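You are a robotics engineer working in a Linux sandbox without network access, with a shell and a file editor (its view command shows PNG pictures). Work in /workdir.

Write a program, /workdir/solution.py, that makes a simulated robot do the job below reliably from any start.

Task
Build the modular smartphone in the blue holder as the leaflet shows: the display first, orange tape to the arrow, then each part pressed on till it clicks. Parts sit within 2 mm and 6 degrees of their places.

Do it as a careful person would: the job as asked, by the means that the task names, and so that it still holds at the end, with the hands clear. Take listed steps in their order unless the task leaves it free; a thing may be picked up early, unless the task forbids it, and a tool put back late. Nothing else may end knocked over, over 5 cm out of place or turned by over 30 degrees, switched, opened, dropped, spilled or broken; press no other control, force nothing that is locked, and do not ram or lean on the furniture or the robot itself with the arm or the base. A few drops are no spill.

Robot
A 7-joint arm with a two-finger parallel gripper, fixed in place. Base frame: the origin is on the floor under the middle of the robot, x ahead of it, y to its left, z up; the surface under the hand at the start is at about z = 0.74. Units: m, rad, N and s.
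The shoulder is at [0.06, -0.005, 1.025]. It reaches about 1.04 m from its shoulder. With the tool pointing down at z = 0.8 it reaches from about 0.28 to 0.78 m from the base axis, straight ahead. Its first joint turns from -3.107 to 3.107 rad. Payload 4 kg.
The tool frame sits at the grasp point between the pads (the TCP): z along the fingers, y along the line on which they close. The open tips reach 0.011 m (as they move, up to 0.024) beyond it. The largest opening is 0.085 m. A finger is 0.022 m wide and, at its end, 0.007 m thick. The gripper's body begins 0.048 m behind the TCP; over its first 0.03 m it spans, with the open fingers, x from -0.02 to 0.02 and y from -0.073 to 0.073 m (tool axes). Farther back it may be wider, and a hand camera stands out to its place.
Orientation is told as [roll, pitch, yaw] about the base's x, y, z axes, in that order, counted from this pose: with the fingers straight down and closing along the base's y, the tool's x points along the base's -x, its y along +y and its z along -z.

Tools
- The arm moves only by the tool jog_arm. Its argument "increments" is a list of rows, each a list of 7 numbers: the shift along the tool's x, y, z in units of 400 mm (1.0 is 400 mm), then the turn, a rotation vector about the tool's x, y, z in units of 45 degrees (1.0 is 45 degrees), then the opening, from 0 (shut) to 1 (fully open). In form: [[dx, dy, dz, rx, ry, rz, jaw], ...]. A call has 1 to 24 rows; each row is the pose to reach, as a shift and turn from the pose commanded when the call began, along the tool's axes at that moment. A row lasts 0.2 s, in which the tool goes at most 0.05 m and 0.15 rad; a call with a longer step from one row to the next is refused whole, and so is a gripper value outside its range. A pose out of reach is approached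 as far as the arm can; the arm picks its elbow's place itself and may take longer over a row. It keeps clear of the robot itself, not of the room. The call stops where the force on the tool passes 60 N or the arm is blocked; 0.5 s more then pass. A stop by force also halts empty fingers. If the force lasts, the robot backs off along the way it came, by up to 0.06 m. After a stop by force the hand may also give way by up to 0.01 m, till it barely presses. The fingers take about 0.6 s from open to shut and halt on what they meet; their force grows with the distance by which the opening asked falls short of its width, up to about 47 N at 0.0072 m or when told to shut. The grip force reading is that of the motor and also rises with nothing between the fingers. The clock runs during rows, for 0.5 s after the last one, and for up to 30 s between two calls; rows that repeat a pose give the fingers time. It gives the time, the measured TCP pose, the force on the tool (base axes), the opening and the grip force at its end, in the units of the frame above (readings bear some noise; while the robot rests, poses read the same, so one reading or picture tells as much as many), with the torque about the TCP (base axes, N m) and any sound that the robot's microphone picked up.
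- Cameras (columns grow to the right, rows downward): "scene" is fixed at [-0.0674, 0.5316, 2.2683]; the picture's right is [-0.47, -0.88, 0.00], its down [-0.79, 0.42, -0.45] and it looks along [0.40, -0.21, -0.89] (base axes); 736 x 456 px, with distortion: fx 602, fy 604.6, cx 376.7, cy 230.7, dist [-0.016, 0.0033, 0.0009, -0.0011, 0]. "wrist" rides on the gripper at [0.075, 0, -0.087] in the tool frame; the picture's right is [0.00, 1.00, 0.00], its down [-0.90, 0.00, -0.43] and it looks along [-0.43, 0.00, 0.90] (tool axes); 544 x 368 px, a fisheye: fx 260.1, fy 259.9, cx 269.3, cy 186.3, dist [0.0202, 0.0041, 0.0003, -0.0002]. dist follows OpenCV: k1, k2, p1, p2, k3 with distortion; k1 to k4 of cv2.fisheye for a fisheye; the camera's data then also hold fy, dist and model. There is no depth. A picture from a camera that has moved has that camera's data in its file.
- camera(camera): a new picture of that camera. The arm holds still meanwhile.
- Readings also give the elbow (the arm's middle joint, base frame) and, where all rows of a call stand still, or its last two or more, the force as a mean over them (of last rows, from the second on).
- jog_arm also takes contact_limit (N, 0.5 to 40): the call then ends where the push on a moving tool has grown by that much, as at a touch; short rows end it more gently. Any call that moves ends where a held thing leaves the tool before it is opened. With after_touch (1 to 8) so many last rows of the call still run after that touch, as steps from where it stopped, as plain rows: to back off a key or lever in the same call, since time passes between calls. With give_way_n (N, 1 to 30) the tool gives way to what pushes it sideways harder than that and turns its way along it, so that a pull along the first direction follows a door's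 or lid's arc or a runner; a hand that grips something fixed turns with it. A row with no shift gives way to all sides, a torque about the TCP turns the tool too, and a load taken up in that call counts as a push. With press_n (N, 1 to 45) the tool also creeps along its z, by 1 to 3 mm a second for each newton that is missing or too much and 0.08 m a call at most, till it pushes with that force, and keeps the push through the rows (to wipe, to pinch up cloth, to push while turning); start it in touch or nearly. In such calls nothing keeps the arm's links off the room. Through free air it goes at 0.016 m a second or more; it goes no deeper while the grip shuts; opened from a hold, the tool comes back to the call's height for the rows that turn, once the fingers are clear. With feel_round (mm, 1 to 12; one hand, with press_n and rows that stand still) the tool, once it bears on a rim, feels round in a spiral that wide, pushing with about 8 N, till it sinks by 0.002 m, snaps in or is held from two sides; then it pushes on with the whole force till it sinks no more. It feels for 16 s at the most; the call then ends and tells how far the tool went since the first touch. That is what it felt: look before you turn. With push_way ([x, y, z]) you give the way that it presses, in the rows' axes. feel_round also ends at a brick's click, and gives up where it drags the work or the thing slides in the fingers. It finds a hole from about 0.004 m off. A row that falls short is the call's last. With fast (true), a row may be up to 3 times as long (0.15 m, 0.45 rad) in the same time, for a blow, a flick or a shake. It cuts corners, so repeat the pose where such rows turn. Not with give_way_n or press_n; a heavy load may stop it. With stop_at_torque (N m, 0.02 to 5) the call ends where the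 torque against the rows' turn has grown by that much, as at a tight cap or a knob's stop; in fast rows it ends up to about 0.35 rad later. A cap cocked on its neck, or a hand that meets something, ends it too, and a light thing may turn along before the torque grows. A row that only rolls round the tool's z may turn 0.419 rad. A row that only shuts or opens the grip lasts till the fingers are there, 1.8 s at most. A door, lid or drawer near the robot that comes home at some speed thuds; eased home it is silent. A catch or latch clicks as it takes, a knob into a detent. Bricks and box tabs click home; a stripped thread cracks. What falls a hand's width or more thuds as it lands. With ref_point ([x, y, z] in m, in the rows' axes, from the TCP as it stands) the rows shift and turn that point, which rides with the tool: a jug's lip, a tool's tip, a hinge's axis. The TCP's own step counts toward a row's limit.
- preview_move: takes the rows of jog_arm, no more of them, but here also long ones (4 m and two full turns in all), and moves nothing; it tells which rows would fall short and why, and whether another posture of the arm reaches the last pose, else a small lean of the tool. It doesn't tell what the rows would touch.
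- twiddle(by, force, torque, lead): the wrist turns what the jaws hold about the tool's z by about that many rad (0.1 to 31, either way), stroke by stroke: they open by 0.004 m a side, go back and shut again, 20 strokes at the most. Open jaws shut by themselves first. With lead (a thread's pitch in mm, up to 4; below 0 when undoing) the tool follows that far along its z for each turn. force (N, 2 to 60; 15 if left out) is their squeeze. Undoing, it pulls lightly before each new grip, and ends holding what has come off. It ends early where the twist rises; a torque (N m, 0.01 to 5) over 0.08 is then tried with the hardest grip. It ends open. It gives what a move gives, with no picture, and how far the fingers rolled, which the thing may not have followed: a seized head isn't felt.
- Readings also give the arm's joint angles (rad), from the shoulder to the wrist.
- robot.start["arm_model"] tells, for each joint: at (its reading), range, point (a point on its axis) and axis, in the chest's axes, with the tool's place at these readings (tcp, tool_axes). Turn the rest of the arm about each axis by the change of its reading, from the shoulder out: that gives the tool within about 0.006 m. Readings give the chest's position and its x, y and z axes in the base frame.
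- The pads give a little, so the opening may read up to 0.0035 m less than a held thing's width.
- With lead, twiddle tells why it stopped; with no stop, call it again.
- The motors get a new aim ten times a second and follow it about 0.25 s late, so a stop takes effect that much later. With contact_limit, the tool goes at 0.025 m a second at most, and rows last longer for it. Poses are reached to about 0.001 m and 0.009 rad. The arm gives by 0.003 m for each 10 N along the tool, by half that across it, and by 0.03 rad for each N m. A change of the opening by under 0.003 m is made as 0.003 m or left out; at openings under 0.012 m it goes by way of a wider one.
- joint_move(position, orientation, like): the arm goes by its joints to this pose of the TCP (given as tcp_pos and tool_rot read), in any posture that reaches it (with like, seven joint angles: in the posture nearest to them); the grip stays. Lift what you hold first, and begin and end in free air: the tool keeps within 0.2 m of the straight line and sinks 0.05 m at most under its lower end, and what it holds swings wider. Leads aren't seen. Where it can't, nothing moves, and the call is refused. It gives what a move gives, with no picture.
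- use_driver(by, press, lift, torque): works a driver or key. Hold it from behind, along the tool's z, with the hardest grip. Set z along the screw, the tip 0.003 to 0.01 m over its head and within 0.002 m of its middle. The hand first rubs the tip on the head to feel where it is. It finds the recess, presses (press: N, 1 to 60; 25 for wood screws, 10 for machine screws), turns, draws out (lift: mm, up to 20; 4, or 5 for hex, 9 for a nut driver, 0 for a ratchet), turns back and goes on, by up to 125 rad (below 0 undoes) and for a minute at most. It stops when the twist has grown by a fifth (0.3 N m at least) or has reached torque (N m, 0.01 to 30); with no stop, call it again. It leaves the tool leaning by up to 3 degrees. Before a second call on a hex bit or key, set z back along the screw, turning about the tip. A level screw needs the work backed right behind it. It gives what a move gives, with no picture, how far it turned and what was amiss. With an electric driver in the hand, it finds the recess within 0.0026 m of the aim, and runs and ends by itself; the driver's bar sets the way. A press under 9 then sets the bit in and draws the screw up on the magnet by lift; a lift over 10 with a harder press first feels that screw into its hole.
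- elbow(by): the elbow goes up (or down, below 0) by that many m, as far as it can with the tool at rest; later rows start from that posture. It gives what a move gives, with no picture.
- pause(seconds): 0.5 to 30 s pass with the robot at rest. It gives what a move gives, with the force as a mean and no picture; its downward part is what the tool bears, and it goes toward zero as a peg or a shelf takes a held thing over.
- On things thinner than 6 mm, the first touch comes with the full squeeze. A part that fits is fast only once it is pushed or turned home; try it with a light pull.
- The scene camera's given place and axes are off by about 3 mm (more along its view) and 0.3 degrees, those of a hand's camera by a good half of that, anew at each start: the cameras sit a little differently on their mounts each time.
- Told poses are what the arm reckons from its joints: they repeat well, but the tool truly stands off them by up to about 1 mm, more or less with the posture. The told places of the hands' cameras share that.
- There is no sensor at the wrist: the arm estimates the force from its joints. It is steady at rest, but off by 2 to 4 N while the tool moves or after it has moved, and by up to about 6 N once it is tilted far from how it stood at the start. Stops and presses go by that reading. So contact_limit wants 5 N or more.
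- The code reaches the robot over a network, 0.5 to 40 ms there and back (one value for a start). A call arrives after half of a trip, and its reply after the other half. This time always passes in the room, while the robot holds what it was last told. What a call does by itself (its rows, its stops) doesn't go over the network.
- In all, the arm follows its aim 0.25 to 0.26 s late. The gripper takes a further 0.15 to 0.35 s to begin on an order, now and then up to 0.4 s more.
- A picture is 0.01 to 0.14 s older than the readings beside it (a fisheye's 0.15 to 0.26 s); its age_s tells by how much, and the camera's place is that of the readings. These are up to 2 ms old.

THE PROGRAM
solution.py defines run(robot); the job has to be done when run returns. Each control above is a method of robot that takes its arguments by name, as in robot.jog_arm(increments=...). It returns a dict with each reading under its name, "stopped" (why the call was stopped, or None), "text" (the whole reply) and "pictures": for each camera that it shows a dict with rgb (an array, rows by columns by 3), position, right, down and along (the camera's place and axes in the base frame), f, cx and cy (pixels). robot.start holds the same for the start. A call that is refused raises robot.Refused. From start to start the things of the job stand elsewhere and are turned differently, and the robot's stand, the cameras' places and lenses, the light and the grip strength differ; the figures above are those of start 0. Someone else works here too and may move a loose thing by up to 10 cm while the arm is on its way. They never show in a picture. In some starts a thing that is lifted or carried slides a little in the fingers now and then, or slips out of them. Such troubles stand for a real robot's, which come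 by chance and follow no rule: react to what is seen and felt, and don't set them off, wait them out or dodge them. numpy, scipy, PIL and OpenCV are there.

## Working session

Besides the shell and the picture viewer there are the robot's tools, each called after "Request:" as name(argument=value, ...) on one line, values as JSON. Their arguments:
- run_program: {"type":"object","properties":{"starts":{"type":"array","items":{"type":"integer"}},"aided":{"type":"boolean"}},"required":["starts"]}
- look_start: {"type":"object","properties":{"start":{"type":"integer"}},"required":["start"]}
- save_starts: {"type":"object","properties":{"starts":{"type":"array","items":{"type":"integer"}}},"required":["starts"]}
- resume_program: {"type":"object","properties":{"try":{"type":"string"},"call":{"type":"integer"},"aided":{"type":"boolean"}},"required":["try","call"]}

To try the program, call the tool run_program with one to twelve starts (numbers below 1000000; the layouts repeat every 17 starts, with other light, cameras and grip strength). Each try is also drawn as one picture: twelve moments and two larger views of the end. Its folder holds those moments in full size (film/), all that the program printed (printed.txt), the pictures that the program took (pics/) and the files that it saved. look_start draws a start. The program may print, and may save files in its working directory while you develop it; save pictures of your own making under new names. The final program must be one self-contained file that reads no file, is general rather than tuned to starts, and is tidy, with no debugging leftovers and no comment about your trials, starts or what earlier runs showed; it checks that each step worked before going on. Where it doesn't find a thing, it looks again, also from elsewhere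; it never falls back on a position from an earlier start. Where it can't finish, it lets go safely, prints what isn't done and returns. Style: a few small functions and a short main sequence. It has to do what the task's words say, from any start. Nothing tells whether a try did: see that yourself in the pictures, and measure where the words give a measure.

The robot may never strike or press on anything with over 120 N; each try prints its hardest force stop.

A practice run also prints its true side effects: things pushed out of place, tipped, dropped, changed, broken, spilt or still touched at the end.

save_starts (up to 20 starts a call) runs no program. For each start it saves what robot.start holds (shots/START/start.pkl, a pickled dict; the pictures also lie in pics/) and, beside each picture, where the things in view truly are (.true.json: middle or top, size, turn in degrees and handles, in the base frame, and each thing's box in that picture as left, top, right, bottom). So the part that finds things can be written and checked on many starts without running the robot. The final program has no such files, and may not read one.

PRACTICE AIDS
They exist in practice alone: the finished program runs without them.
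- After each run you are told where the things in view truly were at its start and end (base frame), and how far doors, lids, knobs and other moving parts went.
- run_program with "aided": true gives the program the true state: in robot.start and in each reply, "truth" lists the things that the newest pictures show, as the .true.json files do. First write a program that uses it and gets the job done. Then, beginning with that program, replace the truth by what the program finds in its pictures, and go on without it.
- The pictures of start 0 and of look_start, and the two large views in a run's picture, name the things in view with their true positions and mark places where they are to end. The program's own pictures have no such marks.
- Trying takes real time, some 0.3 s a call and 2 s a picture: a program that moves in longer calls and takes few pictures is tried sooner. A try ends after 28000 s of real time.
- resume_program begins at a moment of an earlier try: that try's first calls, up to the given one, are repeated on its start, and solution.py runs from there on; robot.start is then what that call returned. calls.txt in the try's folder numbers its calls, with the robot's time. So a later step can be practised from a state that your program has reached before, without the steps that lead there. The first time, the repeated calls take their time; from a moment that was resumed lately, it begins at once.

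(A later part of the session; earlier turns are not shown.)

```bash
cd /workdir && cat src/a_geometry.py src/b_pictures.py src/d_parts.py src/e_hand.py
```

```text
import numpy as np
import cv2
from collections import namedtuple
from itertools import chain, islice, product
from scipy.optimize import least_squares
from scipy.spatial import cKDTree
from scipy.spatial.distance import cdist
from scipy.spatial.transform import Rotation as Rot

# ---------------------------------------------------------------- geometry

MM = 0.001
OPEN = 0.085
TABLE, MAT, STAND = 0.740, 0.745, 0.752
UP = np.array([0.0, 0.0, 1.0])
STILL = np.zeros(3)
TOOL_DOWN = np.diag([-1.0, 1.0, -1.0])
SHOULDER = np.array([0.06, -0.005, 1.025])
WRIST_BEHIND_TCP, EASY_REACH, FULL_REACH = 0.3095, 0.702, 0.726
CAMERA_AT = np.array([0.0751, 0.0, -0.0874])
CAMERA_AXES = np.array([[0, 1, 0], [-0.90283, 0, -0.43], [-0.43, 0, 0.90283]]).T


class Pose(namedtuple('Pose', 'centre axes')):
    """Where a thing is: its middle, and its own axes as columns."""

    def place(self, points):
        return self.centre + points @ self.axes.T

    def moved(self, shift, turn=STILL):
        return Pose(self.centre + shift, Rot.from_rotvec(turn).as_matrix() @ self.axes)

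    def carrying(self, inner):
        """The pose of a thing whose pose within this one is given."""
        return Pose(self.place(inner.centre), self.axes @ inner.axes)

    def within(self, outer):
        return Pose((self.centre - outer.centre) @ outer.axes, outer.axes.T @ self.axes)

    def turn_to(self, other):
        return Rot.from_matrix(other.axes @ self.axes.T).as_rotvec()

    @property
    def yaw(self):
        return heading(self.axes[:, 0])

    @property
    def tilt(self):
        return np.arccos(np.clip(self.axes[2, 2], -1, 1))


def about(axis, angle):
    return Rot.from_euler(axis, angle).as_matrix()


def tool_axes(angles):
    return Rot.from_euler('xyz', angles).as_matrix() @ TOOL_DOWN


def tool_angles(tool):
    """Roll, pitch and yaw, the yaw counted so that the wrist gets there without winding up."""
    roll, pitch, yaw = Rot.from_matrix(tool.axes @ TOOL_DOWN).as_euler('xyz')
    away = heading(tool.centre - SHOULDER)
    return np.array([roll, pitch, away + (yaw - away) % (2 * np.pi)])


def wrap(angle, period=2 * np.pi):
    return (angle + period / 2) % period - period / 2


def heading(vector):
    return np.arctan2(vector[1], vector[0])


def at_height(p, z):
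    return np.array([p[0], p[1], z])


def apart(p, q):
    """Horizontal distance."""
    return np.linalg.norm((p - q)[..., :2], axis=-1)


def grid(*ranges):
    return np.stack(np.meshgrid(*ranges), -1).reshape(-1, len(ranges))


def tip_reach(opening):
    """How far the fingertips stand out beyond the TCP at this opening."""
    return np.sqrt(0.0575 ** 2 - (opening / 2 - 0.0055) ** 2) - 0.033


def hand_hull(opening):
    """The corners of the fingertips, the knuckles and the wrist with its camera, in the tool's axes."""
    tips, knuckles = opening / 2 + 0.007, opening / 3 + 0.045
    return np.vstack([grid([-0.011, 0.011], [-tips, tips], [tip_reach(opening)]),
                      grid([-0.02, 0.02], [-knuckles, knuckles], [-0.05]),
                      grid([-0.045, 0.095], [-0.035, 0.035], [-0.085])])


def box(size):
    return grid(*[[-0.5, 0.5]] * 3) * size


def strain(tool):
    """0 for a pose within easy reach, up to 1 with the arm nearly stretched, 9 or more out of reach."""
    wound = abs(tool_angles(tool)[2] - heading(tool.centre - SHOULDER) - np.pi)
    wrist = tool.place(-WRIST_BEHIND_TCP * UP)
    cramped = apart(wrist, SHOULDER) < (0.23 if wrist[2] > SHOULDER[2] else 0.3)
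    stretch = max(0, (np.linalg.norm(wrist - SHOULDER) - EASY_REACH) / (FULL_REACH - EASY_REACH))
    return stretch + 9 * (wound > 2.5 or cramped or stretch > 1)


# ---------------------------------------------------------------- pictures

# Each colour's RGB in plain light and under glare, when the mat is (144, 160, 143).
COLOURS = {
    'mat': ((144, 160, 143), (172, 190, 171)), 'table': ((175, 160, 127), (200, 184, 150)),
    'black': ((45, 44, 43), (90, 88, 85)), 'slate': ((70, 70, 73), (120, 122, 125)),
    'grey': ((190, 189, 186), (245, 243, 238)),
    'orange': ((215, 118, 55), (245, 172, 118)), 'copper': ((200, 118, 55), (235, 212, 140)),
    'gold': ((215, 180, 90), (235, 228, 185)), 'red': ((178, 68, 62), (205, 115, 108)),
    'blue': ((62, 98, 160), (110, 170, 220)), 'purple': ((105, 72, 140), (140, 112, 172)),
    'green': ((50, 95, 62), (108, 138, 116)), 'teal': ((45, 138, 132), (100, 190, 186)),
}
COLOUR_NAMES = [*COLOURS, 'dark', 'light', 'glass', 'ground']
GROUND, GREEN_MAT, ORANGE = map(COLOUR_NAMES.index, ['ground', 'mat', 'orange'])
MAT_HUE, TABLE_HUE = np.array([-0.105, -0.115]), np.array([0.09, -0.23])


def colour_table():
    """For each colour name, how well each RGB value (at 6 bits a channel) agrees with it."""
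    def lab(rgb):
        return cv2.cvtColor(np.float32(np.clip(rgb, 0, 255) / 255)[None], cv2.COLOR_RGB2Lab)[0] * [0.4, 1, 1]

    values = np.indices((64, 64, 64)).reshape(3, -1).T * 4 + 2
    gaps = []
    for plain, glaring in np.array(list(COLOURS.values())):
        looks = [np.linspace(0.5 * plain, plain, 8)] + [np.linspace(plain, glaring, 12) * k for k in (0.9, 1, 1.12)]
        gaps.append(cdist(lab(values), lab(np.vstack(looks)), 'sqeuclidean').min(1))
    table = np.exp((np.min(gaps, 0) - gaps) / 25 - np.array(gaps) / 1500)
    brightness = values @ [0.3, 0.6, 0.1]
    darkness = np.clip((135 - brightness) / 40, 0, 1)
    return np.float32([*table, darkness, np.clip((brightness - 80) / 40, 0, 1), table[2:5].max(0), table[:2].max(0)])


AGREEMENT = colour_table()


def hues(rgb):
    logs = np.log(cv2.blur(np.float32(rgb), (5, 5)) + 1)
    return logs[..., [0, 2]] - logs[..., [1]]


def white_balance(rgb):
    """The channel gains that give both the mats and the table their known hues."""
    seen, casts = cKDTree(hues(rgb)[::3, ::3].reshape(-1, 2)), grid(*[np.arange(-0.35, 0.35, 0.01)] * 2)
    counts = [seen.query_ball_point(hue + casts, 0.025, return_length=True) + 1 for hue in (MAT_HUE, TABLE_HUE)]
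    return np.exp(-np.insert(casts[np.prod(counts, 0).argmax()], 1, 0))


class Picture:
    """A picture of the hand camera, with the poses of camera and tool."""

    def __init__(self, data, mount, gains, opening):
        self.data = data
        self.told = Rot.from_matrix(np.array([data['right'], data['down'], data['along']]).T).as_matrix()
        axes = self.told @ CAMERA_AXES.T
        self.tool = Pose(data['position'] - axes @ CAMERA_AT, axes)
        self.set_mount(mount)
        rgb = data['rgb'] * gains
        rgb[data['rgb'].min(2) > 235] = 255
        ground = np.linalg.norm(hues(rgb)[:, :, None] - [MAT_HUE, TABLE_HUE], axis=-1).min(-1) < 0.04
        self.rgb = np.float32(rgb * 160 / np.median(rgb[ground, 1] if ground.any() else 160))
        levels = np.clip(cv2.resize(self.rgb, None, fx=2, fy=2), 0, 255).astype(np.int32) // 4
        self.codes = levels @ np.int32([4096, 64, 1])
        self.clear = self.clear_view(opening)
        self.holder = np.zeros_like(self.clear)

    def set_mount(self, mount):
        self.eye = self.data['position'] + self.told @ mount[:3]
        self.axes = self.told @ Rot.from_rotvec(mount[3:]).as_matrix()

    def project(self, points):
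        d, k = self.data, self.data['dist'].tolist()
        x, y, z = np.moveaxis((points - self.eye.astype(points.dtype)) @ self.axes.astype(points.dtype), -1, 0)
        r = np.hypot(x, y) + 1e-12
        t = np.arctan2(r, z)
        t2 = t * t
        s = t * (1 + t2 * (k[0] + t2 * (k[1] + t2 * (k[2] + t2 * k[3])))) / r
        return np.stack([d['cx'] + d['f'] * x * s, d['cy'] + d['fy'] * y * s], -1)

    def clear_view(self, opening):
        """Mask, at twice the picture's size, of what neither the gripper nor the lens rim hides."""
        mask = np.zeros(self.codes.shape, np.uint8)
        cv2.circle(mask, (int(2 * self.data['cx']), int(2 * self.data['cy'])), int(2.06 * self.data['f']), 1, -1)
        inner, tip = opening / 2 - 0.5 * MM, tip_reach(opening) + MM
        boxes = [grid([-0.03, 0.03], [-0.07, 0.07], [-0.06, -0.045])]
        for side in (-1, 1):
            finger = grid([-0.012, 0.012], [side * inner, side * (inner + 0.009)], [-0.02, tip])
            knuckle = grid([-0.02, 0.02], [side * inner, side * (inner + 0.035)], [-0.05, tip - 0.035])
            boxes += [finger, knuckle]
        mask[[0, -1]] = mask[:, [0, -1]] = 0
        return mask.astype(bool) & ~np.any([self.cover(self.tool.place(corners)) for corners in boxes], 0)

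    def cover(self, corners):
        """Mask of what a convex thing with these corners covers."""
        hull = cv2.convexHull(np.int32(2 * self.project(corners)))
        return cv2.fillConvexPoly(np.zeros(self.codes.shape, np.uint8), hull, 1).astype(bool)

    def cells(self, points):
        pixels = (2 * self.project(points) + 1).astype(np.int32)
        return pixels[..., 1].clip(0, len(self.codes) - 1), pixels[..., 0].clip(0, self.codes.shape[1] - 1)

    def sees(self, points):
        return self.clear[self.cells(points)]

    def shows(self, points, colours, unseen=0):
        """How well the picture agrees with these colours at these points. The holder and all on it count as ground."""
        cells = self.cells(points)
        agree = np.maximum(AGREEMENT[colours, self.codes[cells]], (colours == GROUND) & self.holder[cells])
        return np.where(self.clear[cells], agree, unseen)

    def brightness(self, points):
        return self.codes[self.cells(points)] // 64 % 64 * 4 + 2

    def bare_table(self, points):
        rows, columns = self.cells(points)
        return (np.linalg.norm(hues(self.rgb)[rows // 2, columns // 2] - TABLE_HUE, axis=-1) < 0.07) & self.clear[rows, columns]

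    def edges(self, points, tangents, reach):
        """The strongest near edge within reach (pixels) of each point: its pixel, its normal, and whether there is one."""
        pixels = self.project(points)
        along = self.project(points + tangents * 1e-4) - pixels
        along /= np.linalg.norm(along, axis=1, keepdims=True) + 1e-12
        across = along[:, ::-1] * [1, -1]
        steps = np.arange(-reach - 1, reach + 1.01, 0.25)
        lines = pixels[:, None] + steps[:, None] * across[:, None]
        profile = np.mean([cv2.remap(self.rgb, np.float32(lines + side * along[:, None]), None, cv2.INTER_CUBIC)
                           for side in (-0.7, 0, 0.7)], 0)
        slope = np.linalg.norm(profile[:, 6:] - profile[:, :-6], axis=2)
        peaks = (slope[:, 1:-1] >= slope[:, :-2]) & (slope[:, 1:-1] >= slope[:, 2:])
        best = (slope[:, 1:-1] * peaks * np.exp(-(steps[4:-4] / reach) ** 2)).argmax(1) + 1
        before, peak, after = (slope[np.arange(len(best)), best + k] for k in (-1, 0, 1))
        shift = steps[best + 3] + 0.25 * np.clip(0.5 * (before - after) / np.minimum(before - 2 * peak + after, -1e-6), -1, 1)
        found = (peak >= np.maximum(before, after)) & (peak > 10) & self.sees(points)
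        return pixels + across * shift[:, None], across, found


# ---------------------------------------------------------------- the holder and the parts, as the leaflet shows them

HOLDER = Shape(16, Layer('blue', 170, 96, 6.4, top=8), Layer('black', 122, 48, 4.3, bottom=8, top=16),
               *(disc('grey', 6.25, u, v, top=9.1) for u, v in grid([-78, 78], [-41, 41])))
STOPS = [Layer('grey', length, width, 0, u * along, v * across, top=21)
         for length, width, u, v in [(10, 7, 55.5, 33.7), (7, 10, 70.7, 18)] for along, across in grid([-1, 1], [-1, 1])]
ARROW = grid([74.5, 76, 77.5], [-1.5, 0, 1.5], [0]) * MM
TAPE = Layer('orange', 14, 30, 0.3, 50)
SOCKETS = [Layer(colour, 4, 6, 0.3, u, v)
           for colour, u, v in [('purple', 12.8, 17), ('gold', 12.8, 1), ('red', 12.8, -16), ('copper', -12.8, -2)]]
RING = Shape(4, disc('black', 13.6), disc('light', 11.4), disc('glass', 8.2))

# seat: the place of the part's underside, in mm from the middle of the pad's top, u towards the arrow.
# across: the part's axis along which the jaws close. tips: the fingertips' height over its underside (mm).
# thin: it is gripped lightly and pressed home only after it has been let go.
Part = namedtuple('Part', 'name shape seat across tips turnable thin clicks', defaults=[True, False, True])
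PARTS = [
    Part('display', Shape(2.7, Layer('black', 134, 60, 7), Layer('slate', 120, 50, 2), TAPE), (0, 0, 0), 1, -2,
         turnable=False, thin=True, clicks=False),
    Part('core frame', Shape(4.6, Layer('grey', 134, 60, 7, top=2.3), TAPE, Layer('copper', 59, 9, 0.3, -10)), (0, 0, 2.7), 1, -2,
         turnable=False, thin=True),
    Part('vibration motor', Shape(6, disc('grey', 12), disc('red', 7.6)), (-54, -18, 5), 0, 1.5),
    Part('charging port', Shape(6, Layer('blue', 16, 14, 0.8), Layer('grey', 6.4, 8.4, 0.3, -4.8)), (-54, -2, 5), 0, 1.5, turnable=False),
    Part('speaker', Shape(6, Layer('black', 16, 16, 1.2)), (-54, 16, 5), 0, 1.5),
    Part('module bracket', Shape(5, Layer('grey', 18, 53.5, 0.5, bottom=3.5, top=4.8)), (-54, 0, 8), 0, -0.7),
    Part('logic board', Shape(3, Layer('green', 41, 52, 0.8, top=1.6), *SOCKETS), (42.7, 0, 5), 1, -2, turnable=False, thin=True),
    Part('SIM holder', Shape(5, Layer('grey', 12, 14, 0.8), Layer('gold', 8, 10, 0.3)), (29.9, -17, 7), 0, 0.5),
    Part('radio shield', Shape(5, Layer('copper', 12, 9, 0.8)), (29.9, -2, 7), 0, 0.5),
    Part('processor shield', Shape(5, Layer('grey', 12, 18, 0.8)), (29.9, 15, 7), 0, 0.5),
    Part('earpiece', Shape(5, Layer('red', 12, 16, 0.8), Layer('grey', 7, 12.5, 2)), (55.5, -16, 7), 0, 0.5),
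    Part('zoom camera', Shape(5, Layer('gold', 12, 11, 0.8), disc('dark', 8.2)), (55.5, 1, 7), 0, 0.5),
    Part('wide camera', Shape(5, Layer('purple', 12, 14, 0.8), disc('dark', 9.4)), (55.5, 17, 7), 0, 0.5),
    Part('battery', Shape(6, Layer('grey', 56, 42, 1), Layer('gold', 4, 41, 0.3, 26)), (-10, 0, 5), 1, 1.5, turnable=False),
    Part('charging coil', Shape(5, Layer('black', 40, 45.6, 0.5, bottom=3.5), disc('copper', 36.4), disc('dark', 15)), (-12, 0, 8), 1, 0),
    Part('back shell', Shape(10, Layer('teal', 134, 60, 7), disc('dark', 8.5, 55.5, 17), disc('dark', 8.5, 55.5, 1)), (0, 0, 5), 1, 3,
         turnable=False),
    Part('camera bezel', Shape(4, Layer('grey', 17, 33, 3, top=3), disc('dark', 9, 0, 8), disc('dark', 9, 0, -8)), (55.5, 9, 15), 0, -2,
         thin=True),
    Part('first lens ring', RING, (55.5, 17, 18), 0, -0.3),
    Part('second lens ring', RING, (55.5, 1, 18), 0, -0.3),
]
BEZEL = PARTS[-3]


# ---------------------------------------------------------------- the hand

STROKES, STROKE_TURN, ROCKING = 21, 0.07, 0.055


class Unfinished(Exception):
    """The job cannot be carried on."""


class Hand:
    """Moves the tool by base-frame poses, takes pictures, and keeps the latest readings."""

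    def __init__(self, robot):
        self.robot, self.reply = robot, robot.start
        self.opening, self.snaps, self.pops = OPEN, 0, 0
        self.mount, self.gains, self.offsets = np.zeros(6), None, []

    @property
    def pose(self):
        offset = np.mean(self.offsets, 0) if self.offsets else 0
        return Pose(np.array(self.reply['tcp_pos']) + offset, tool_axes(self.reply['tool_rot']))

    @property
    def push(self):
        return self.reply['wrist_force'][2]

    @property
    def clicks(self):
        """How many parts have been heard to snap in and stay in."""
        return self.snaps - self.pops

    def holds(self, width):
        return self.reply['grasp_force'] > 4 and -4 * MM < self.reply['gripper_width'] - width < 1.5 * MM

    def note(self, reply):
        """Keep a reply's readings and count the parts heard to snap in and to pop out; False if its move was stopped."""
        self.reply = {**self.reply, **reply}
        self.snaps += str(reply.get('heard')).count('snap')
        self.pops += str(reply.get('heard')).count('pop')
        return not reply['stopped']

    def look(self):
        self.note(self.robot.pause(seconds=0.5))
        self.note(self.robot.camera(camera='wrist'))
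        data = self.reply['pictures']['wrist']
        if self.gains is None:
            self.gains = white_balance(data['rgb'])
        picture = Picture(data, self.mount, self.gains, self.reply['gripper_width'])
        self.offsets.append(picture.tool.centre - self.reply['tcp_pos'])
        return picture

    def jog(self, steps, **options):
        """Run (shift, turn) steps, given in base axes from the present pose; False if they were stopped."""
        axes = self.pose.axes
        rows = [[*(shift @ axes / 0.4), *(turn @ axes / (np.pi / 4)), self.opening / OPEN] for shift, turn in steps]
        return self.note(self.robot.jog_arm(increments=np.array(rows).tolist(), **options))

    def set_opening(self, opening):
        self.opening = float(np.clip(opening, 0, OPEN))
        self.jog([(STILL, STILL)] * 3)

    def go(self, goal, step=0.04, **options):
        """Move in a straight line, by so much a row; False if the move was stopped."""
        for _ in range(8):
            now = self.pose
            shift, start, swing = goal.centre - now.centre, tool_angles(now), tool_angles(goal) - tool_angles(now)
            count = int(max(np.linalg.norm(shift) / step, np.abs(swing).sum() / 0.14)) + 1
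            shares = np.minimum(np.arange(1, min(count + 1, 24) + 1) / count, 1)
            steps = [(shift * s, now.turn_to(Pose(None, tool_axes(start + swing * s)))) for s in shares]
            if not self.jog(steps, **options):
                return False
            if count <= 24 and np.linalg.norm(goal.centre - self.pose.centre) < 4 * MM and np.abs(self.pose.turn_to(goal)).max() < 0.03:
                return True
        return False

    def unwind(self):
        """Bring the arm into its usual posture, high over the bench."""
        self.rise(0.88)
        self.note(self.robot.joint_move(position=[0.52, 0.12, 1.06], orientation=[0, 0.2, np.pi], like=[0.2, 0.3, 0, 1.2, 0, 1.3, 0]))

    def travel(self, goal, step=0.04):
        """Move through free air. The tool is levelled for a wide turn, lest the wrist flip, and a stuck arm is unwound."""
        for attempt in range(3):
            (_, pitch, yaw), (_, last_pitch, last_yaw) = tool_angles(self.pose), tool_angles(goal)
            stages = [goal]
            if abs(last_yaw - yaw) > 0.35 and max(abs(pitch), abs(last_pitch)) > 0.4:
                middle = at_height((self.pose.centre + goal.centre) / 2, max(self.pose.centre[2], goal.centre[2]))
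                middle -= at_height(middle - SHOULDER, 0) * max(0, 1 - 0.66 / apart(middle, SHOULDER))
                stages[:0] = [Pose(middle, tool_axes([0, 0, turn])) for turn in (yaw, last_yaw)]
            if all(self.go(stage, step) for stage in stages):
                return True
            if 'left the tool' in str(self.reply['stopped']) and self.reply['grasp_force'] < 4:
                break
            if attempt == 1 or not self.reply['stopped']:
                self.unwind()
        return False

    def settle(self, goal):
        """Take up the joints' slack till the tool stands at the goal, or bears on something."""
        rest = self.push
        for _ in range(7):
            shift, turn = (goal.centre - self.pose.centre).clip(-0.02, 0.02), self.pose.turn_to(goal).clip(-0.1, 0.1)
            if np.abs(shift).max() < 0.4 * MM and np.abs(turn).max() < 0.007 or self.push > rest + 7:
                break
            self.jog([(0.8 * shift, 0.6 * turn * (np.abs(turn) > 0.004))])

    def rise(self, height):
        """Go straight up till the TCP is at least this high."""
        now = self.pose
        return now.centre[2] > height - 2 * MM or self.go(Pose(at_height(now.centre, height), now.axes), step=0.012)

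    def bear_down(self, goal, force, deepest=1.5 * MM):
        """Go down on a goal's line and push straight, against the arm's give, till a click, this force or this depth
        under the goal. Gives the step that takes the push off again."""
        arms = [goal.centre - SHOULDER, goal.centre - self.reply['elbow']]
        bends = [np.cross(arm, UP) / 1300 for arm in arms]
        give = sum(np.cross(bend, arm) for bend, arm in zip(bends, arms)) + 0.0003 * UP
        rest, snaps, aim, load = self.push, self.snaps, self.pose.centre[2], 0
        for _ in range(60):
            height, push = self.pose.centre[2], self.push - rest
            if push > force or height < goal.centre[2] - deepest or self.snaps > snaps:
                break
            stride = give[2] * np.clip((force - push) / 3, 2.5, 6)
            aim -= stride
            more = (max(0, (height - aim - stride / 2) / give[2]) if push > 2.5 else 0) - load
            shift = -give * more if load + more else 0.5 * (goal.centre - self.pose.centre)
            load += more
            if not self.jog([(at_height(shift, -stride), -sum(bends) * more)] * 2):
                return STILL, STILL
        if self.snaps > snaps:
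            self.jog([(STILL, STILL)] * 3)
        return at_height(give * load, max(self.pose.centre[2] - aim, 0)), sum(bends) * load

    def ease_off(self, shift, turn):
        if not self.reply['stopped']:
            self.jog([(shift * share, turn * share) for share in (0.3, 0.6, 0.85, 1, 1)])

    def press(self, goal, force, deepest=1.5 * MM):
        """Bear down and ease off; gives the height over the goal at which the push ended."""
        back = self.bear_down(goal, force, deepest)
        height = self.pose.centre[2] - goal.centre[2]
        self.ease_off(*back)
        return height

    def work_in(self, goal, force):
        """Bear down on a tight round part, and twist it one way and back while rocking the fingertips on it, till it clicks;
        then press it level."""
        snaps, back = self.snaps, self.bear_down(goal, force)
        for stroke, turn in enumerate(np.repeat([1, -1], STROKES) * STROKE_TURN):
            if self.snaps > snaps or self.reply['stopped']:
                break
            leans = about('z', stroke + np.arange(12) * np.pi / 4)[:, :, 0] * ROCKING * np.r_[0.6, np.ones(9), 0, 0][:, None]
            turns = np.outer(np.minimum(np.arange(1, 13) / 10, 1), UP * turn)
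            self.jog([(STILL, swing) for swing in (Rot.from_rotvec(leans) * Rot.from_rotvec(turns)).as_rotvec()])
        self.ease_off(*back)
        if self.snaps > snaps:
            self.press(goal, force - 8)
```

```bash
cd /workdir && cat src/f_holder.py src/g_bench.py
```

```text
# ---------------------------------------------------------------- finding the holder

TRAVEL = 0.812
CALIBRATION_VIEWS = [(180, 0, (0, 0.11, 0.1)), (180, 0, (0, -0.11, 0.1)), (90, 0.1, (-0.08, 0, 0.1)), (90, 0, (0, 0, 0.08)),
                     (180, 0.5, (0, 0, 0.07)), (270, 0.45, (0, 0, 0.07)), (270, 0, (-0.1, 0, 0.1)), (270, 0, (0, 0, 0.08)),
                     (180, 0, (0, 0, 0.07))]


def viewpoint(p, yaw, pitch):
    """A tool pose at p, pitched otherwise and drawn in as far as the reach demands."""
    for extra, pull in grid([*np.arange(0, 0.55, 0.05), -0.1, -0.2, -0.3], np.arange(0, 0.3, 0.01)):
        tool = Pose(p - pull * at_height(p - SHOULDER, 0), tool_axes([0, pitch + extra, yaw]))
        if not strain(tool):
            return tool
    return Pose(p, tool_axes([0, 0, yaw]))


def area(centre, reach, pitch):
    span = np.arange(-reach, reach + 1e-9, pitch)
    places = grid(span, span, [0]) + centre
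    return places[apart(places, centre) < reach]


def find_holder(hand):
    """Look for the blue holder from above, and from other places till it is seen."""
    hand.unwind()
    for x, y in [(0.55, 0.0), (0.55, 0.3), (0.45, -0.25), (0.4, 0.15), (0.4, 0.45)]:
        hand.go(viewpoint(np.array([x, y, 1.05]), np.pi, 0.35))
        picture = hand.look()
        found = search(HOLDER, [picture], area(at_height(picture.eye, TABLE), 0.4, HOLDER.pitch), UPRIGHT)
        if found and found[0][0] > 0.4:
            return found[0][1]
    raise Unfinished('the blue holder was not found')


def calibrate(hand, holder):
    """View the holder from all round and touch its pad; fits the camera's mount and gives the pose of the pad's top."""
    pictures = []
    for yaw, pitch, offset in CALIBRATION_VIEWS:
        hand.go(viewpoint(holder.centre + offset, np.radians(yaw), pitch))
        pictures.append(hand.look())
    holder = fit_mount(hand, holder, pictures, None)
    hand.set_opening(0)
    touch = Pose(holder.centre + UP * (8 * MM + tip_reach(0)), tool_axes([0, 0, np.pi]))
    hand.go(touch.moved(UP * 6 * MM), step=0.012)
    hand.settle(touch.moved(UP * 5 * MM))
    error = hand.press(touch, 7, deepest=5 * MM)
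    hand.rise(TRAVEL)
    if abs(error) > 4.5 * MM:
        raise Unfinished("the holder's pad was not felt where it was seen")
    holder = fit_mount(hand, holder, pictures, holder.centre[2] + error)
    return towards_arrow(holder, pictures).moved(UP * 8 * MM)


def fit_mount(hand, holder, pictures, height):
    """Fit the holder's pose and the camera's mount together; height is that of the holder's middle, if known."""
    def misfits(x):
        for picture in pictures:
            picture.set_mount(x[4:])
        known = 0 if height is None else (holder.centre[2] + x[2] - height) / (0.02 * MM)
        return np.r_[misfit(holder.moved(x[:3], UP * x[3])), known, x[4:] / scale[4:] * 0.3]

    scale = np.array([MM, MM, MM, 0.005] + [MM] * 3 + [0.005] * 3)
    for reach in (9, 6, 4, 3, 2, 1.5, 1.5):
        misfit = edge_misfit(HOLDER, holder, pictures, reach)
        start = np.r_[0, 0, 0 if height is None else height - holder.centre[2], 0, hand.mount]
        x = least_squares(misfits, start, x_scale=scale, loss='cauchy', f_scale=reach / 4).x
        misfits(x)
        holder, hand.mount = holder.moved(x[:3], UP * x[3]), x[4:]
    if grade(HOLDER, holder, pictures) < 0.25:
        raise Unfinished('the blue holder could not be measured')
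    return holder


def towards_arrow(holder, pictures):
    """The holder's pose, with its long axis pointing to the end that bears the orange arrow."""
    ends = [holder, holder.moved(STILL, UP * np.pi)]
    orange = [np.mean([picture.shows(end.place(ARROW), ORANGE) for picture in pictures]) for end in ends]
    if abs(orange[0] - orange[1]) < 0.15:
        raise Unfinished("the holder's arrow was not seen")
    return ends[np.argmax(orange)]


# ---------------------------------------------------------------- finding the parts

SURE, LIKELY, POSSIBLE = 0.7, 0.5, 0.4
ON_RIM = 2.8 * MM
STAND_SHARE, LOOSE_TOP = 0.72, 0.76
HOLDER_HULL = grid(np.linspace(-0.085, 0.085, 9), np.linspace(-0.048, 0.048, 5), [-0.016, 0])
# From the holder's middle: the station's extent, and the foot of the leaflet, which leans back by so much.
STATION_X, STATION_Y, LEAFLET_X, LEAFLET_LEAN = (-0.25, 0.35), (-0.45, 0.34), 0.125, 0.45
LANES = np.arange(-0.5, 0.5, 0.005)


def ring_marks(pictures, places):
    """From 0 to 1 for each place: a dark rim, round a dark or glaring middle, stands out from bare ground on all sides.
    Views that slant a little count most."""
    rays = about('z', np.arange(12) * np.pi / 6)[:, :, 0]
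    sums, weights = np.zeros((2, len(places)))
    for picture in pictures:
        distances = apart(places, picture.eye)
        near = distances < 0.35
        circles = np.float32([places[near, None] + rays * radius * MM for radius in (2, 6.2, 10.5)])
        middle, rim, beyond = picture.brightness(circles)
        contrast = np.clip([1 - rim / beyond, np.maximum(1 - middle / beyond, (middle - 210) / 80)], 0, 0.5).sum(0)
        ground = picture.shows(circles[2], GROUND)
        weight = picture.sees(circles[2]).all(1) * distances[near] ** 2 / (0.01 + distances[near] ** 2) ** 3
        sums[near] += weight / (1 / (contrast * ground + 0.03)).mean(1)
        weights[near] += weight
    return sums / (weights + 1)


class Terrain:
    """A raster of heights: the table's, and those of the things on it whose shapes and places are known."""

    def __init__(self, pad):
        ranges = np.arange(*STATION_X, MM), np.arange(*STATION_Y, MM)
        self.places, self.counts = pad.centre + grid(*ranges, [0]), np.array([len(steps) for steps in ranges])
        self.heights = np.full(len(self.places), TABLE)
        for layer in HOLDER.layers[:2] + STOPS:
            self.add(layer, pad.moved(-UP * HOLDER.size[2]))

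    def add(self, layer, base):
        """Enter a layer of a thing whose underside has this pose."""
        cells = outside(layer, (self.places - base.centre) @ base.axes / MM) < 0
        self.heights[cells] = np.maximum(self.heights[cells], base.centre[2] + layer.top * MM)

    def under(self, points):
        steps = np.int32((points[:, :2] - self.places[0, :2]) / MM + 0.5).clip(0, self.counts - 1)
        return self.heights[steps @ [1, self.counts[0]]]


class Bench:
    """The holder's pad, the parts fitted so far, and pictures of the bench in which to look for the others."""

    def __init__(self, hand):
        self.hand, self.fitted, self.taken, self.close = hand, 0, set(), []
        self.blocked, self.bezel_shift = np.ones_like(LANES), STILL
        self.pad = calibrate(hand, find_holder(hand))
        self.terrain = Terrain(self.pad)
        self.survey(0)

    def seat(self, part):
        seat = self.pad.carrying(Pose(np.array(part.seat) * MM + UP * part.shape.size[2] / 2, np.eye(3)))
        return seat.moved(self.bezel_shift) if part.shape is RING else seat

    def sits(self, part, pose):
        """Whether a part lies in its seat, though perhaps not yet pressed home."""
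        inner = pose.within(self.seat(part))
        turn = 0 if part.shape.round else wrap(inner.yaw, np.pi if part.turnable else 2 * np.pi)
        return apart(inner.centre, STILL) < 1.6 * MM and abs(inner.centre[2]) < ON_RIM and abs(turn) < 0.08 and inner.tilt < 0.1

    def measure_bezel(self):
        """No ribs guide a lens ring, so its seat is moved by how far the close views show the bezel off its place."""
        seat = self.seat(BEZEL)
        seen = fit(Shape(4, BEZEL.shape.layers[0]), seat, self.close, LYING)
        self.bezel_shift = at_height(seen.centre - seat.centre, 0).clip(-1.2 * MM, 1.2 * MM)

    def on_holder(self, points, margin):
        u, v, _ = np.abs((points - self.pad.centre) @ self.pad.axes).T
        return (u < 0.085 + margin) & (v < 0.048 + margin)

    def note_fitted(self, part):
        self.terrain.add(part.shape.layers[0], self.seat(part).moved(-UP * part.shape.size[2] / 2))
        self.fitted += 1

    def note_taken(self, part, pose):
        """A part's stand, somewhat smaller than the part, stays behind when it is first taken."""
        self.emptied.append(pose.centre)
        if part.name not in self.taken and self.on_stand(part, pose):
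            self.terrain.add(Layer('mat', *part.shape.size[:2] * STAND_SHARE / MM, 0, top=0), Pose(at_height(pose.centre, STAND), pose.axes))
        self.taken.add(part.name)

    def floor(self, points):
        """The terrain's height under these points, or a mat's where the close views show one."""
        on_mat = np.mean([picture.shows(points * [1, 1, 0] + UP * MAT, GREEN_MAT) for picture in self.close], 0) > 0.45
        return np.maximum(self.terrain.under(points), MAT * on_mat)

    def cluttered(self, points):
        """From 0 to 1 for each point: a loose thing may lie over it, as no close view shows bare ground behind that space."""
        spaces = points + UP * np.array([1, 4, 7, 10, 13])[:, None, None] * MM
        bare = np.max([picture.shows(spaces, GROUND) for picture in self.close], 0)
        return ((1 - bare) * (spaces[..., 2] < LOOSE_TOP)).max(0)

    def grounds(self, p, reach, pitch):
        """Places round p on which a part may rest: the table, mats and stands, or the holder and what is fitted in it."""
        places = area(at_height(p, 0), reach, pitch)
        on = self.on_holder(places, 0)
        return np.vstack([places[on] + np.outer(self.terrain.under(places[on]), UP)] + [places[~on] + UP * z for z in (TABLE, MAT, STAND)])

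    def on_stand(self, part, pose):
        return abs(pose.centre[2] - part.shape.half_height(pose.axes) - STAND) < 3 * MM and not self.on_holder(pose.centre, 0)

    def past_leaflet(self, points):
        """How far these points lie behind the plane of the leaflet, and whether something stands in their lanes."""
        x, y, z = (points - self.pad.centre).T
        return np.maximum(x - LEAFLET_X - LEAFLET_LEAN * z, 0), np.interp(y, LANES, self.blocked) > 0

    def risk(self, tool, opening):
        """0 if the arm reaches a pose with the hand clear of the leaflet and over the things on the bench, else more."""
        hull = tool.place(hand_hull(opening))
        low = np.where(self.on_holder(hull, 0.025), 0.028, 0.003) + self.pad.centre[2] - hull[:, 2]
        return strain(tool) + 30 * np.prod(self.past_leaflet(hull), 0).max() + 200 * max(0, *low[4:])

    def travel(self, goal, step=0.04):
        """Move through free air, keeping in front of the leaflet on the way to and from places beside it."""
        ends = [self.hand.pose, goal] if apart(self.hand.pose.centre, goal.centre) > 0.02 else []
        depths = [self.past_leaflet(tool.place(hand_hull(OPEN)))[0].max() for tool in ends]
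        stages = [tool.moved(np.array([-depth, 0, 0])) for tool, depth in zip(ends, depths) if depth > 0.02]
        return all(self.hand.travel(stage, step) for stage in stages + [goal])

    def look_from(self, tool):
        self.hand.rise(TRAVEL)
        self.hand.opening = OPEN
        if self.hand.reply['joint angles'][5] < 0.1:
            self.hand.unwind()
        self.travel(tool)
        picture = self.hand.look()
        picture.holder = picture.cover(self.pad.place(HOLDER_HULL))
        return picture

    def survey(self, shift):
        """Take pictures of the whole station, from places shifted by so much, and see where the table behind it is bare."""
        sideways = np.array([0.3, 0.15, 0, -0.15, -0.3]) + shift
        stations = [(-0.2, y, 0.3) for y in sideways] + [(-0.03, sideways[-1], 0.9)] + [(-0.03, y, 0.4) for y in sideways[::-1]]
        self.emptied = []
        self.pictures = [self.look_from(viewpoint(at_height(self.pad.centre + [x - abs(shift) / 2, y, 0], 0.87), np.pi, pitch))
                         for x, y, pitch in stations]
        self.map_lanes()

    def map_lanes(self):
        strips = at_height(self.pad.centre, TABLE) + grid(np.arange(0.17, 0.27, 0.005), LANES, [0])
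        bare = np.max([picture.bare_table(strips).reshape(len(LANES), -1).mean(1) for picture in self.pictures], 0)
        self.blocked = np.convolve(bare < 0.9, np.ones(5), 'same')

    def close_views(self, p, span):
        """Three pictures of a thing of this span at p: from the middle, and from both sides, where it glares less."""
        side = np.copysign([0, 0.085, 0], self.hand.pose.centre[1] - p[1])
        pictures = []
        for aside in (side, -side, STILL):
            views = [(0.3 * pitch + 4 * back, Pose(at_height(p + aside - [np.sin(pitch) * 0.05 + back, 0, 0], TRAVEL + span / 7),
                                                   tool_axes([0, pitch, np.pi])))
                     for pitch, back in grid(np.arange(0, 0.8, 0.05), np.arange(0, 0.2, 0.02))]
            pictures.insert(0, self.look_from(min(views, key=lambda view: view[0] + self.risk(view[1], OPEN))[1]))
        return pictures

    def guesses(self, part, pictures, rests, holder_too):
        """Where these pictures seem to show a part, best first."""
        pitch = part.shape.pitch
        places = self.pad.centre + grid(np.arange(*STATION_X, pitch), np.arange(*STATION_Y, pitch), [0])
        places[:, 2] = np.maximum(self.terrain.under(places) + 3 * MM, MAT + 3 * MM * (part.shape is not RING))
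        places = places[(np.prod(self.past_leaflet(places), 0) < 0.03) & (holder_too | ~self.on_holder(places, 3 * MM))]
        if part.shape is RING:
            found = [(mark, place) for mark, place in zip(ring_marks(pictures, places), places) if mark > 0.3]
        else:
            found = [(mark, pose.centre) for picture in pictures
                     for mark, pose in search(part.shape, [picture], places[apart(places, picture.eye) < 0.22], rests)]
        seen = [] if holder_too else list(self.emptied)
        for mark, place in sorted(found, key=lambda entry: -entry[0]):
            if mark > 0.3 and all(apart(place, other) > 0.015 for other in seen):
                seen.append(place)
                yield place

    def inspect(self, part, p, reach, near):
        """Look closely for a part within reach of p; gives its mark, 0 if it is another part, and its pose.
        Lying in its seat, or on a stand if it hasn't been handled, counts for it."""
        shape, seat = part.shape, self.seat(part)
        self.close = self.close_views(p, shape.size.max())
        places = self.grounds(p, reach + shape.size.max() / 4, shape.pitch / (1.5 if shape.round else 1))
        mark, pose, expected = 0, None, False
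        for rests, freedom, turns, weight in shape.postures(near):
            if mark > (0.35 if expected else min(SURE, 0.85 * weight)):
                continue
            found = sorted(search(shape, self.close, places, rests, freedom, turns), key=lambda at: -at[0] * self.solidity(shape, at[1]))
            found = [seen for _, seen in found if not self.is_fitted(seen)][:1]
            if weight == 1 and part.clicks and apart(p, seat.centre) < 3 * MM:
                found.append(seat.moved(UP * MM))
            for own, seen in (polish(shape, seen, self.close, freedom) for seen in found):
                own *= weight * self.solidity(shape, seen)
                if own > mark:
                    mark, pose, expected = own, seen, weight == 1 and (self.sits(part, seen) or not near and self.on_stand(part, seen))
        if not pose or self.is_fitted(pose) or (mark < SURE or pose.tilt > 0.1) and self.rival_mark(part, pose) > mark:
            return 0, None
        return mark + 0.08 * expected, pose

    def solidity(self, shape, pose):
        """Less than 1 for a pose on the holder whose upper side doesn't stand out over what has been fitted there,
        and for one in which a tiny part could not rest."""
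        spots = pose.place(shape.spots[shape.spots[:, 3:6] @ pose.axes[2] > 0.55, :3])
        proud = np.percentile(spots[:, 2] - self.terrain.under(spots), 25)
        share = np.clip(0.7 + proud / (3 * MM), 0.5, 1) if self.on_holder(pose.centre, 0) else 1
        return share if shape.size.max() > 0.02 or self.can_rest(shape, pose) else min(share, 0.7)

    def can_rest(self, shape, pose):
        """Whether a pose isn't sunk in the terrain, and is held up by it on all sides or lies flat where a loose thing may bear it."""
        hull = pose.place(shape.sides)
        gaps = hull[:, 2] - np.array([self.floor(hull + nudge) for nudge in grid([-1, 0, 1], [-1, 0, 1], [0]) * 1.5 * MM])
        props = (hull[gaps.min(0) < 2.5 * MM] - pose.centre) @ COMPASS.T
        borne = np.abs(pose.axes[2]).max() > 0.97 and hull[:, 2].min() < LOOSE_TOP
        return gaps.max(0).min() > -3 * MM and (borne or props.max(0, initial=-1).min() > -1.5 * MM)

    def is_fitted(self, pose):
        """Whether this is where one of the small parts has been fitted."""
        return any(np.linalg.norm(pose.centre - self.seat(part).centre) < 3 * MM for part in PARTS[2:self.fitted])

    def rival_mark(self, part, pose):
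        """The best mark that another loose part, standing upright, gets at this place in the close views."""
        marks = [0]
        for shape in {other.shape for other in PARTS[self.fitted:]} - {part.shape}:
            places = area(at_height(pose.centre, STAND), shape.size.max() / 2, shape.pitch)
            marks += [mark for mark, rival in search(shape, self.close, places, UPRIGHT)[:1]
                      if (np.abs(pose.within(rival).centre) < shape.size / 2 + [0, 0, 4 * MM]).all()]
        return max(marks)

    def leads(self, part, near, least):
        """Ever wider searches for a part, each as the places at which to look closely, how far round them, and the least mark."""
        if near is None:
            yield self.guesses(part, self.pictures, UPRIGHT, False), 0.02, least
            yield self.guesses(part, self.pictures, part.shape.rests, False), 0.02, least
        else:
            yield [near.centre], 0.04, least
            yield self.guesses(part, self.close, part.shape.rests, True), 0.02, least
        for shift, share in ((0.04, 1), (-0.04, 0.9), (0, 0.8)):
            self.survey(shift)
            yield self.guesses(part, self.pictures, part.shape.rests, True), 0.02, share * POSSIBLE

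    def locate(self, part, near, wary):
        """The pose of a part, measured in close views; near is about how it was let go, if it has been handled.
        When wary, a doubtful find is taken only once a new survey has shown nothing better."""
        best, pose = 0, None
        for places, reach, least in self.leads(part, near, SURE if wary else POSSIBLE):
            for p in islice(places, 5):
                mark, seen = self.inspect(part, p, reach, near)
                if mark > (SURE if wary else LIKELY) and apart(seen.centre, p) < 0.025:
                    return seen
                if mark > best:
                    best, pose = mark, seen
            if best > least:
                best, pose = self.inspect(part, pose.centre, 0.01, near)
                if best > least:
                    return pose
        raise Unfinished(f'the {part.name} was not found')

    def free_place(self, shape, pose):
        """A place on the table in front of the holder with room for a thing and the fingers, away from where it lies now."""
        middle = at_height(self.pad.centre, TABLE) - [0.11, 0, 0]
        picture, table = min(self.pictures, key=lambda picture: apart(picture.eye, middle)), area(middle, 0.16, 2 * MM)
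        things = np.vstack([table[~picture.bare_table(table)], area(at_height(pose.centre, TABLE), 5 * MM, 2 * MM)])
        places = area(middle, 0.075, 5 * MM)
        room = np.minimum(cKDTree(things).query(places, 6)[0][:, -1], max(shape.size.max() / 2, 0.035) + 0.015)
        return places[np.argmax(room - 0.1 * apart(places, middle))]
```

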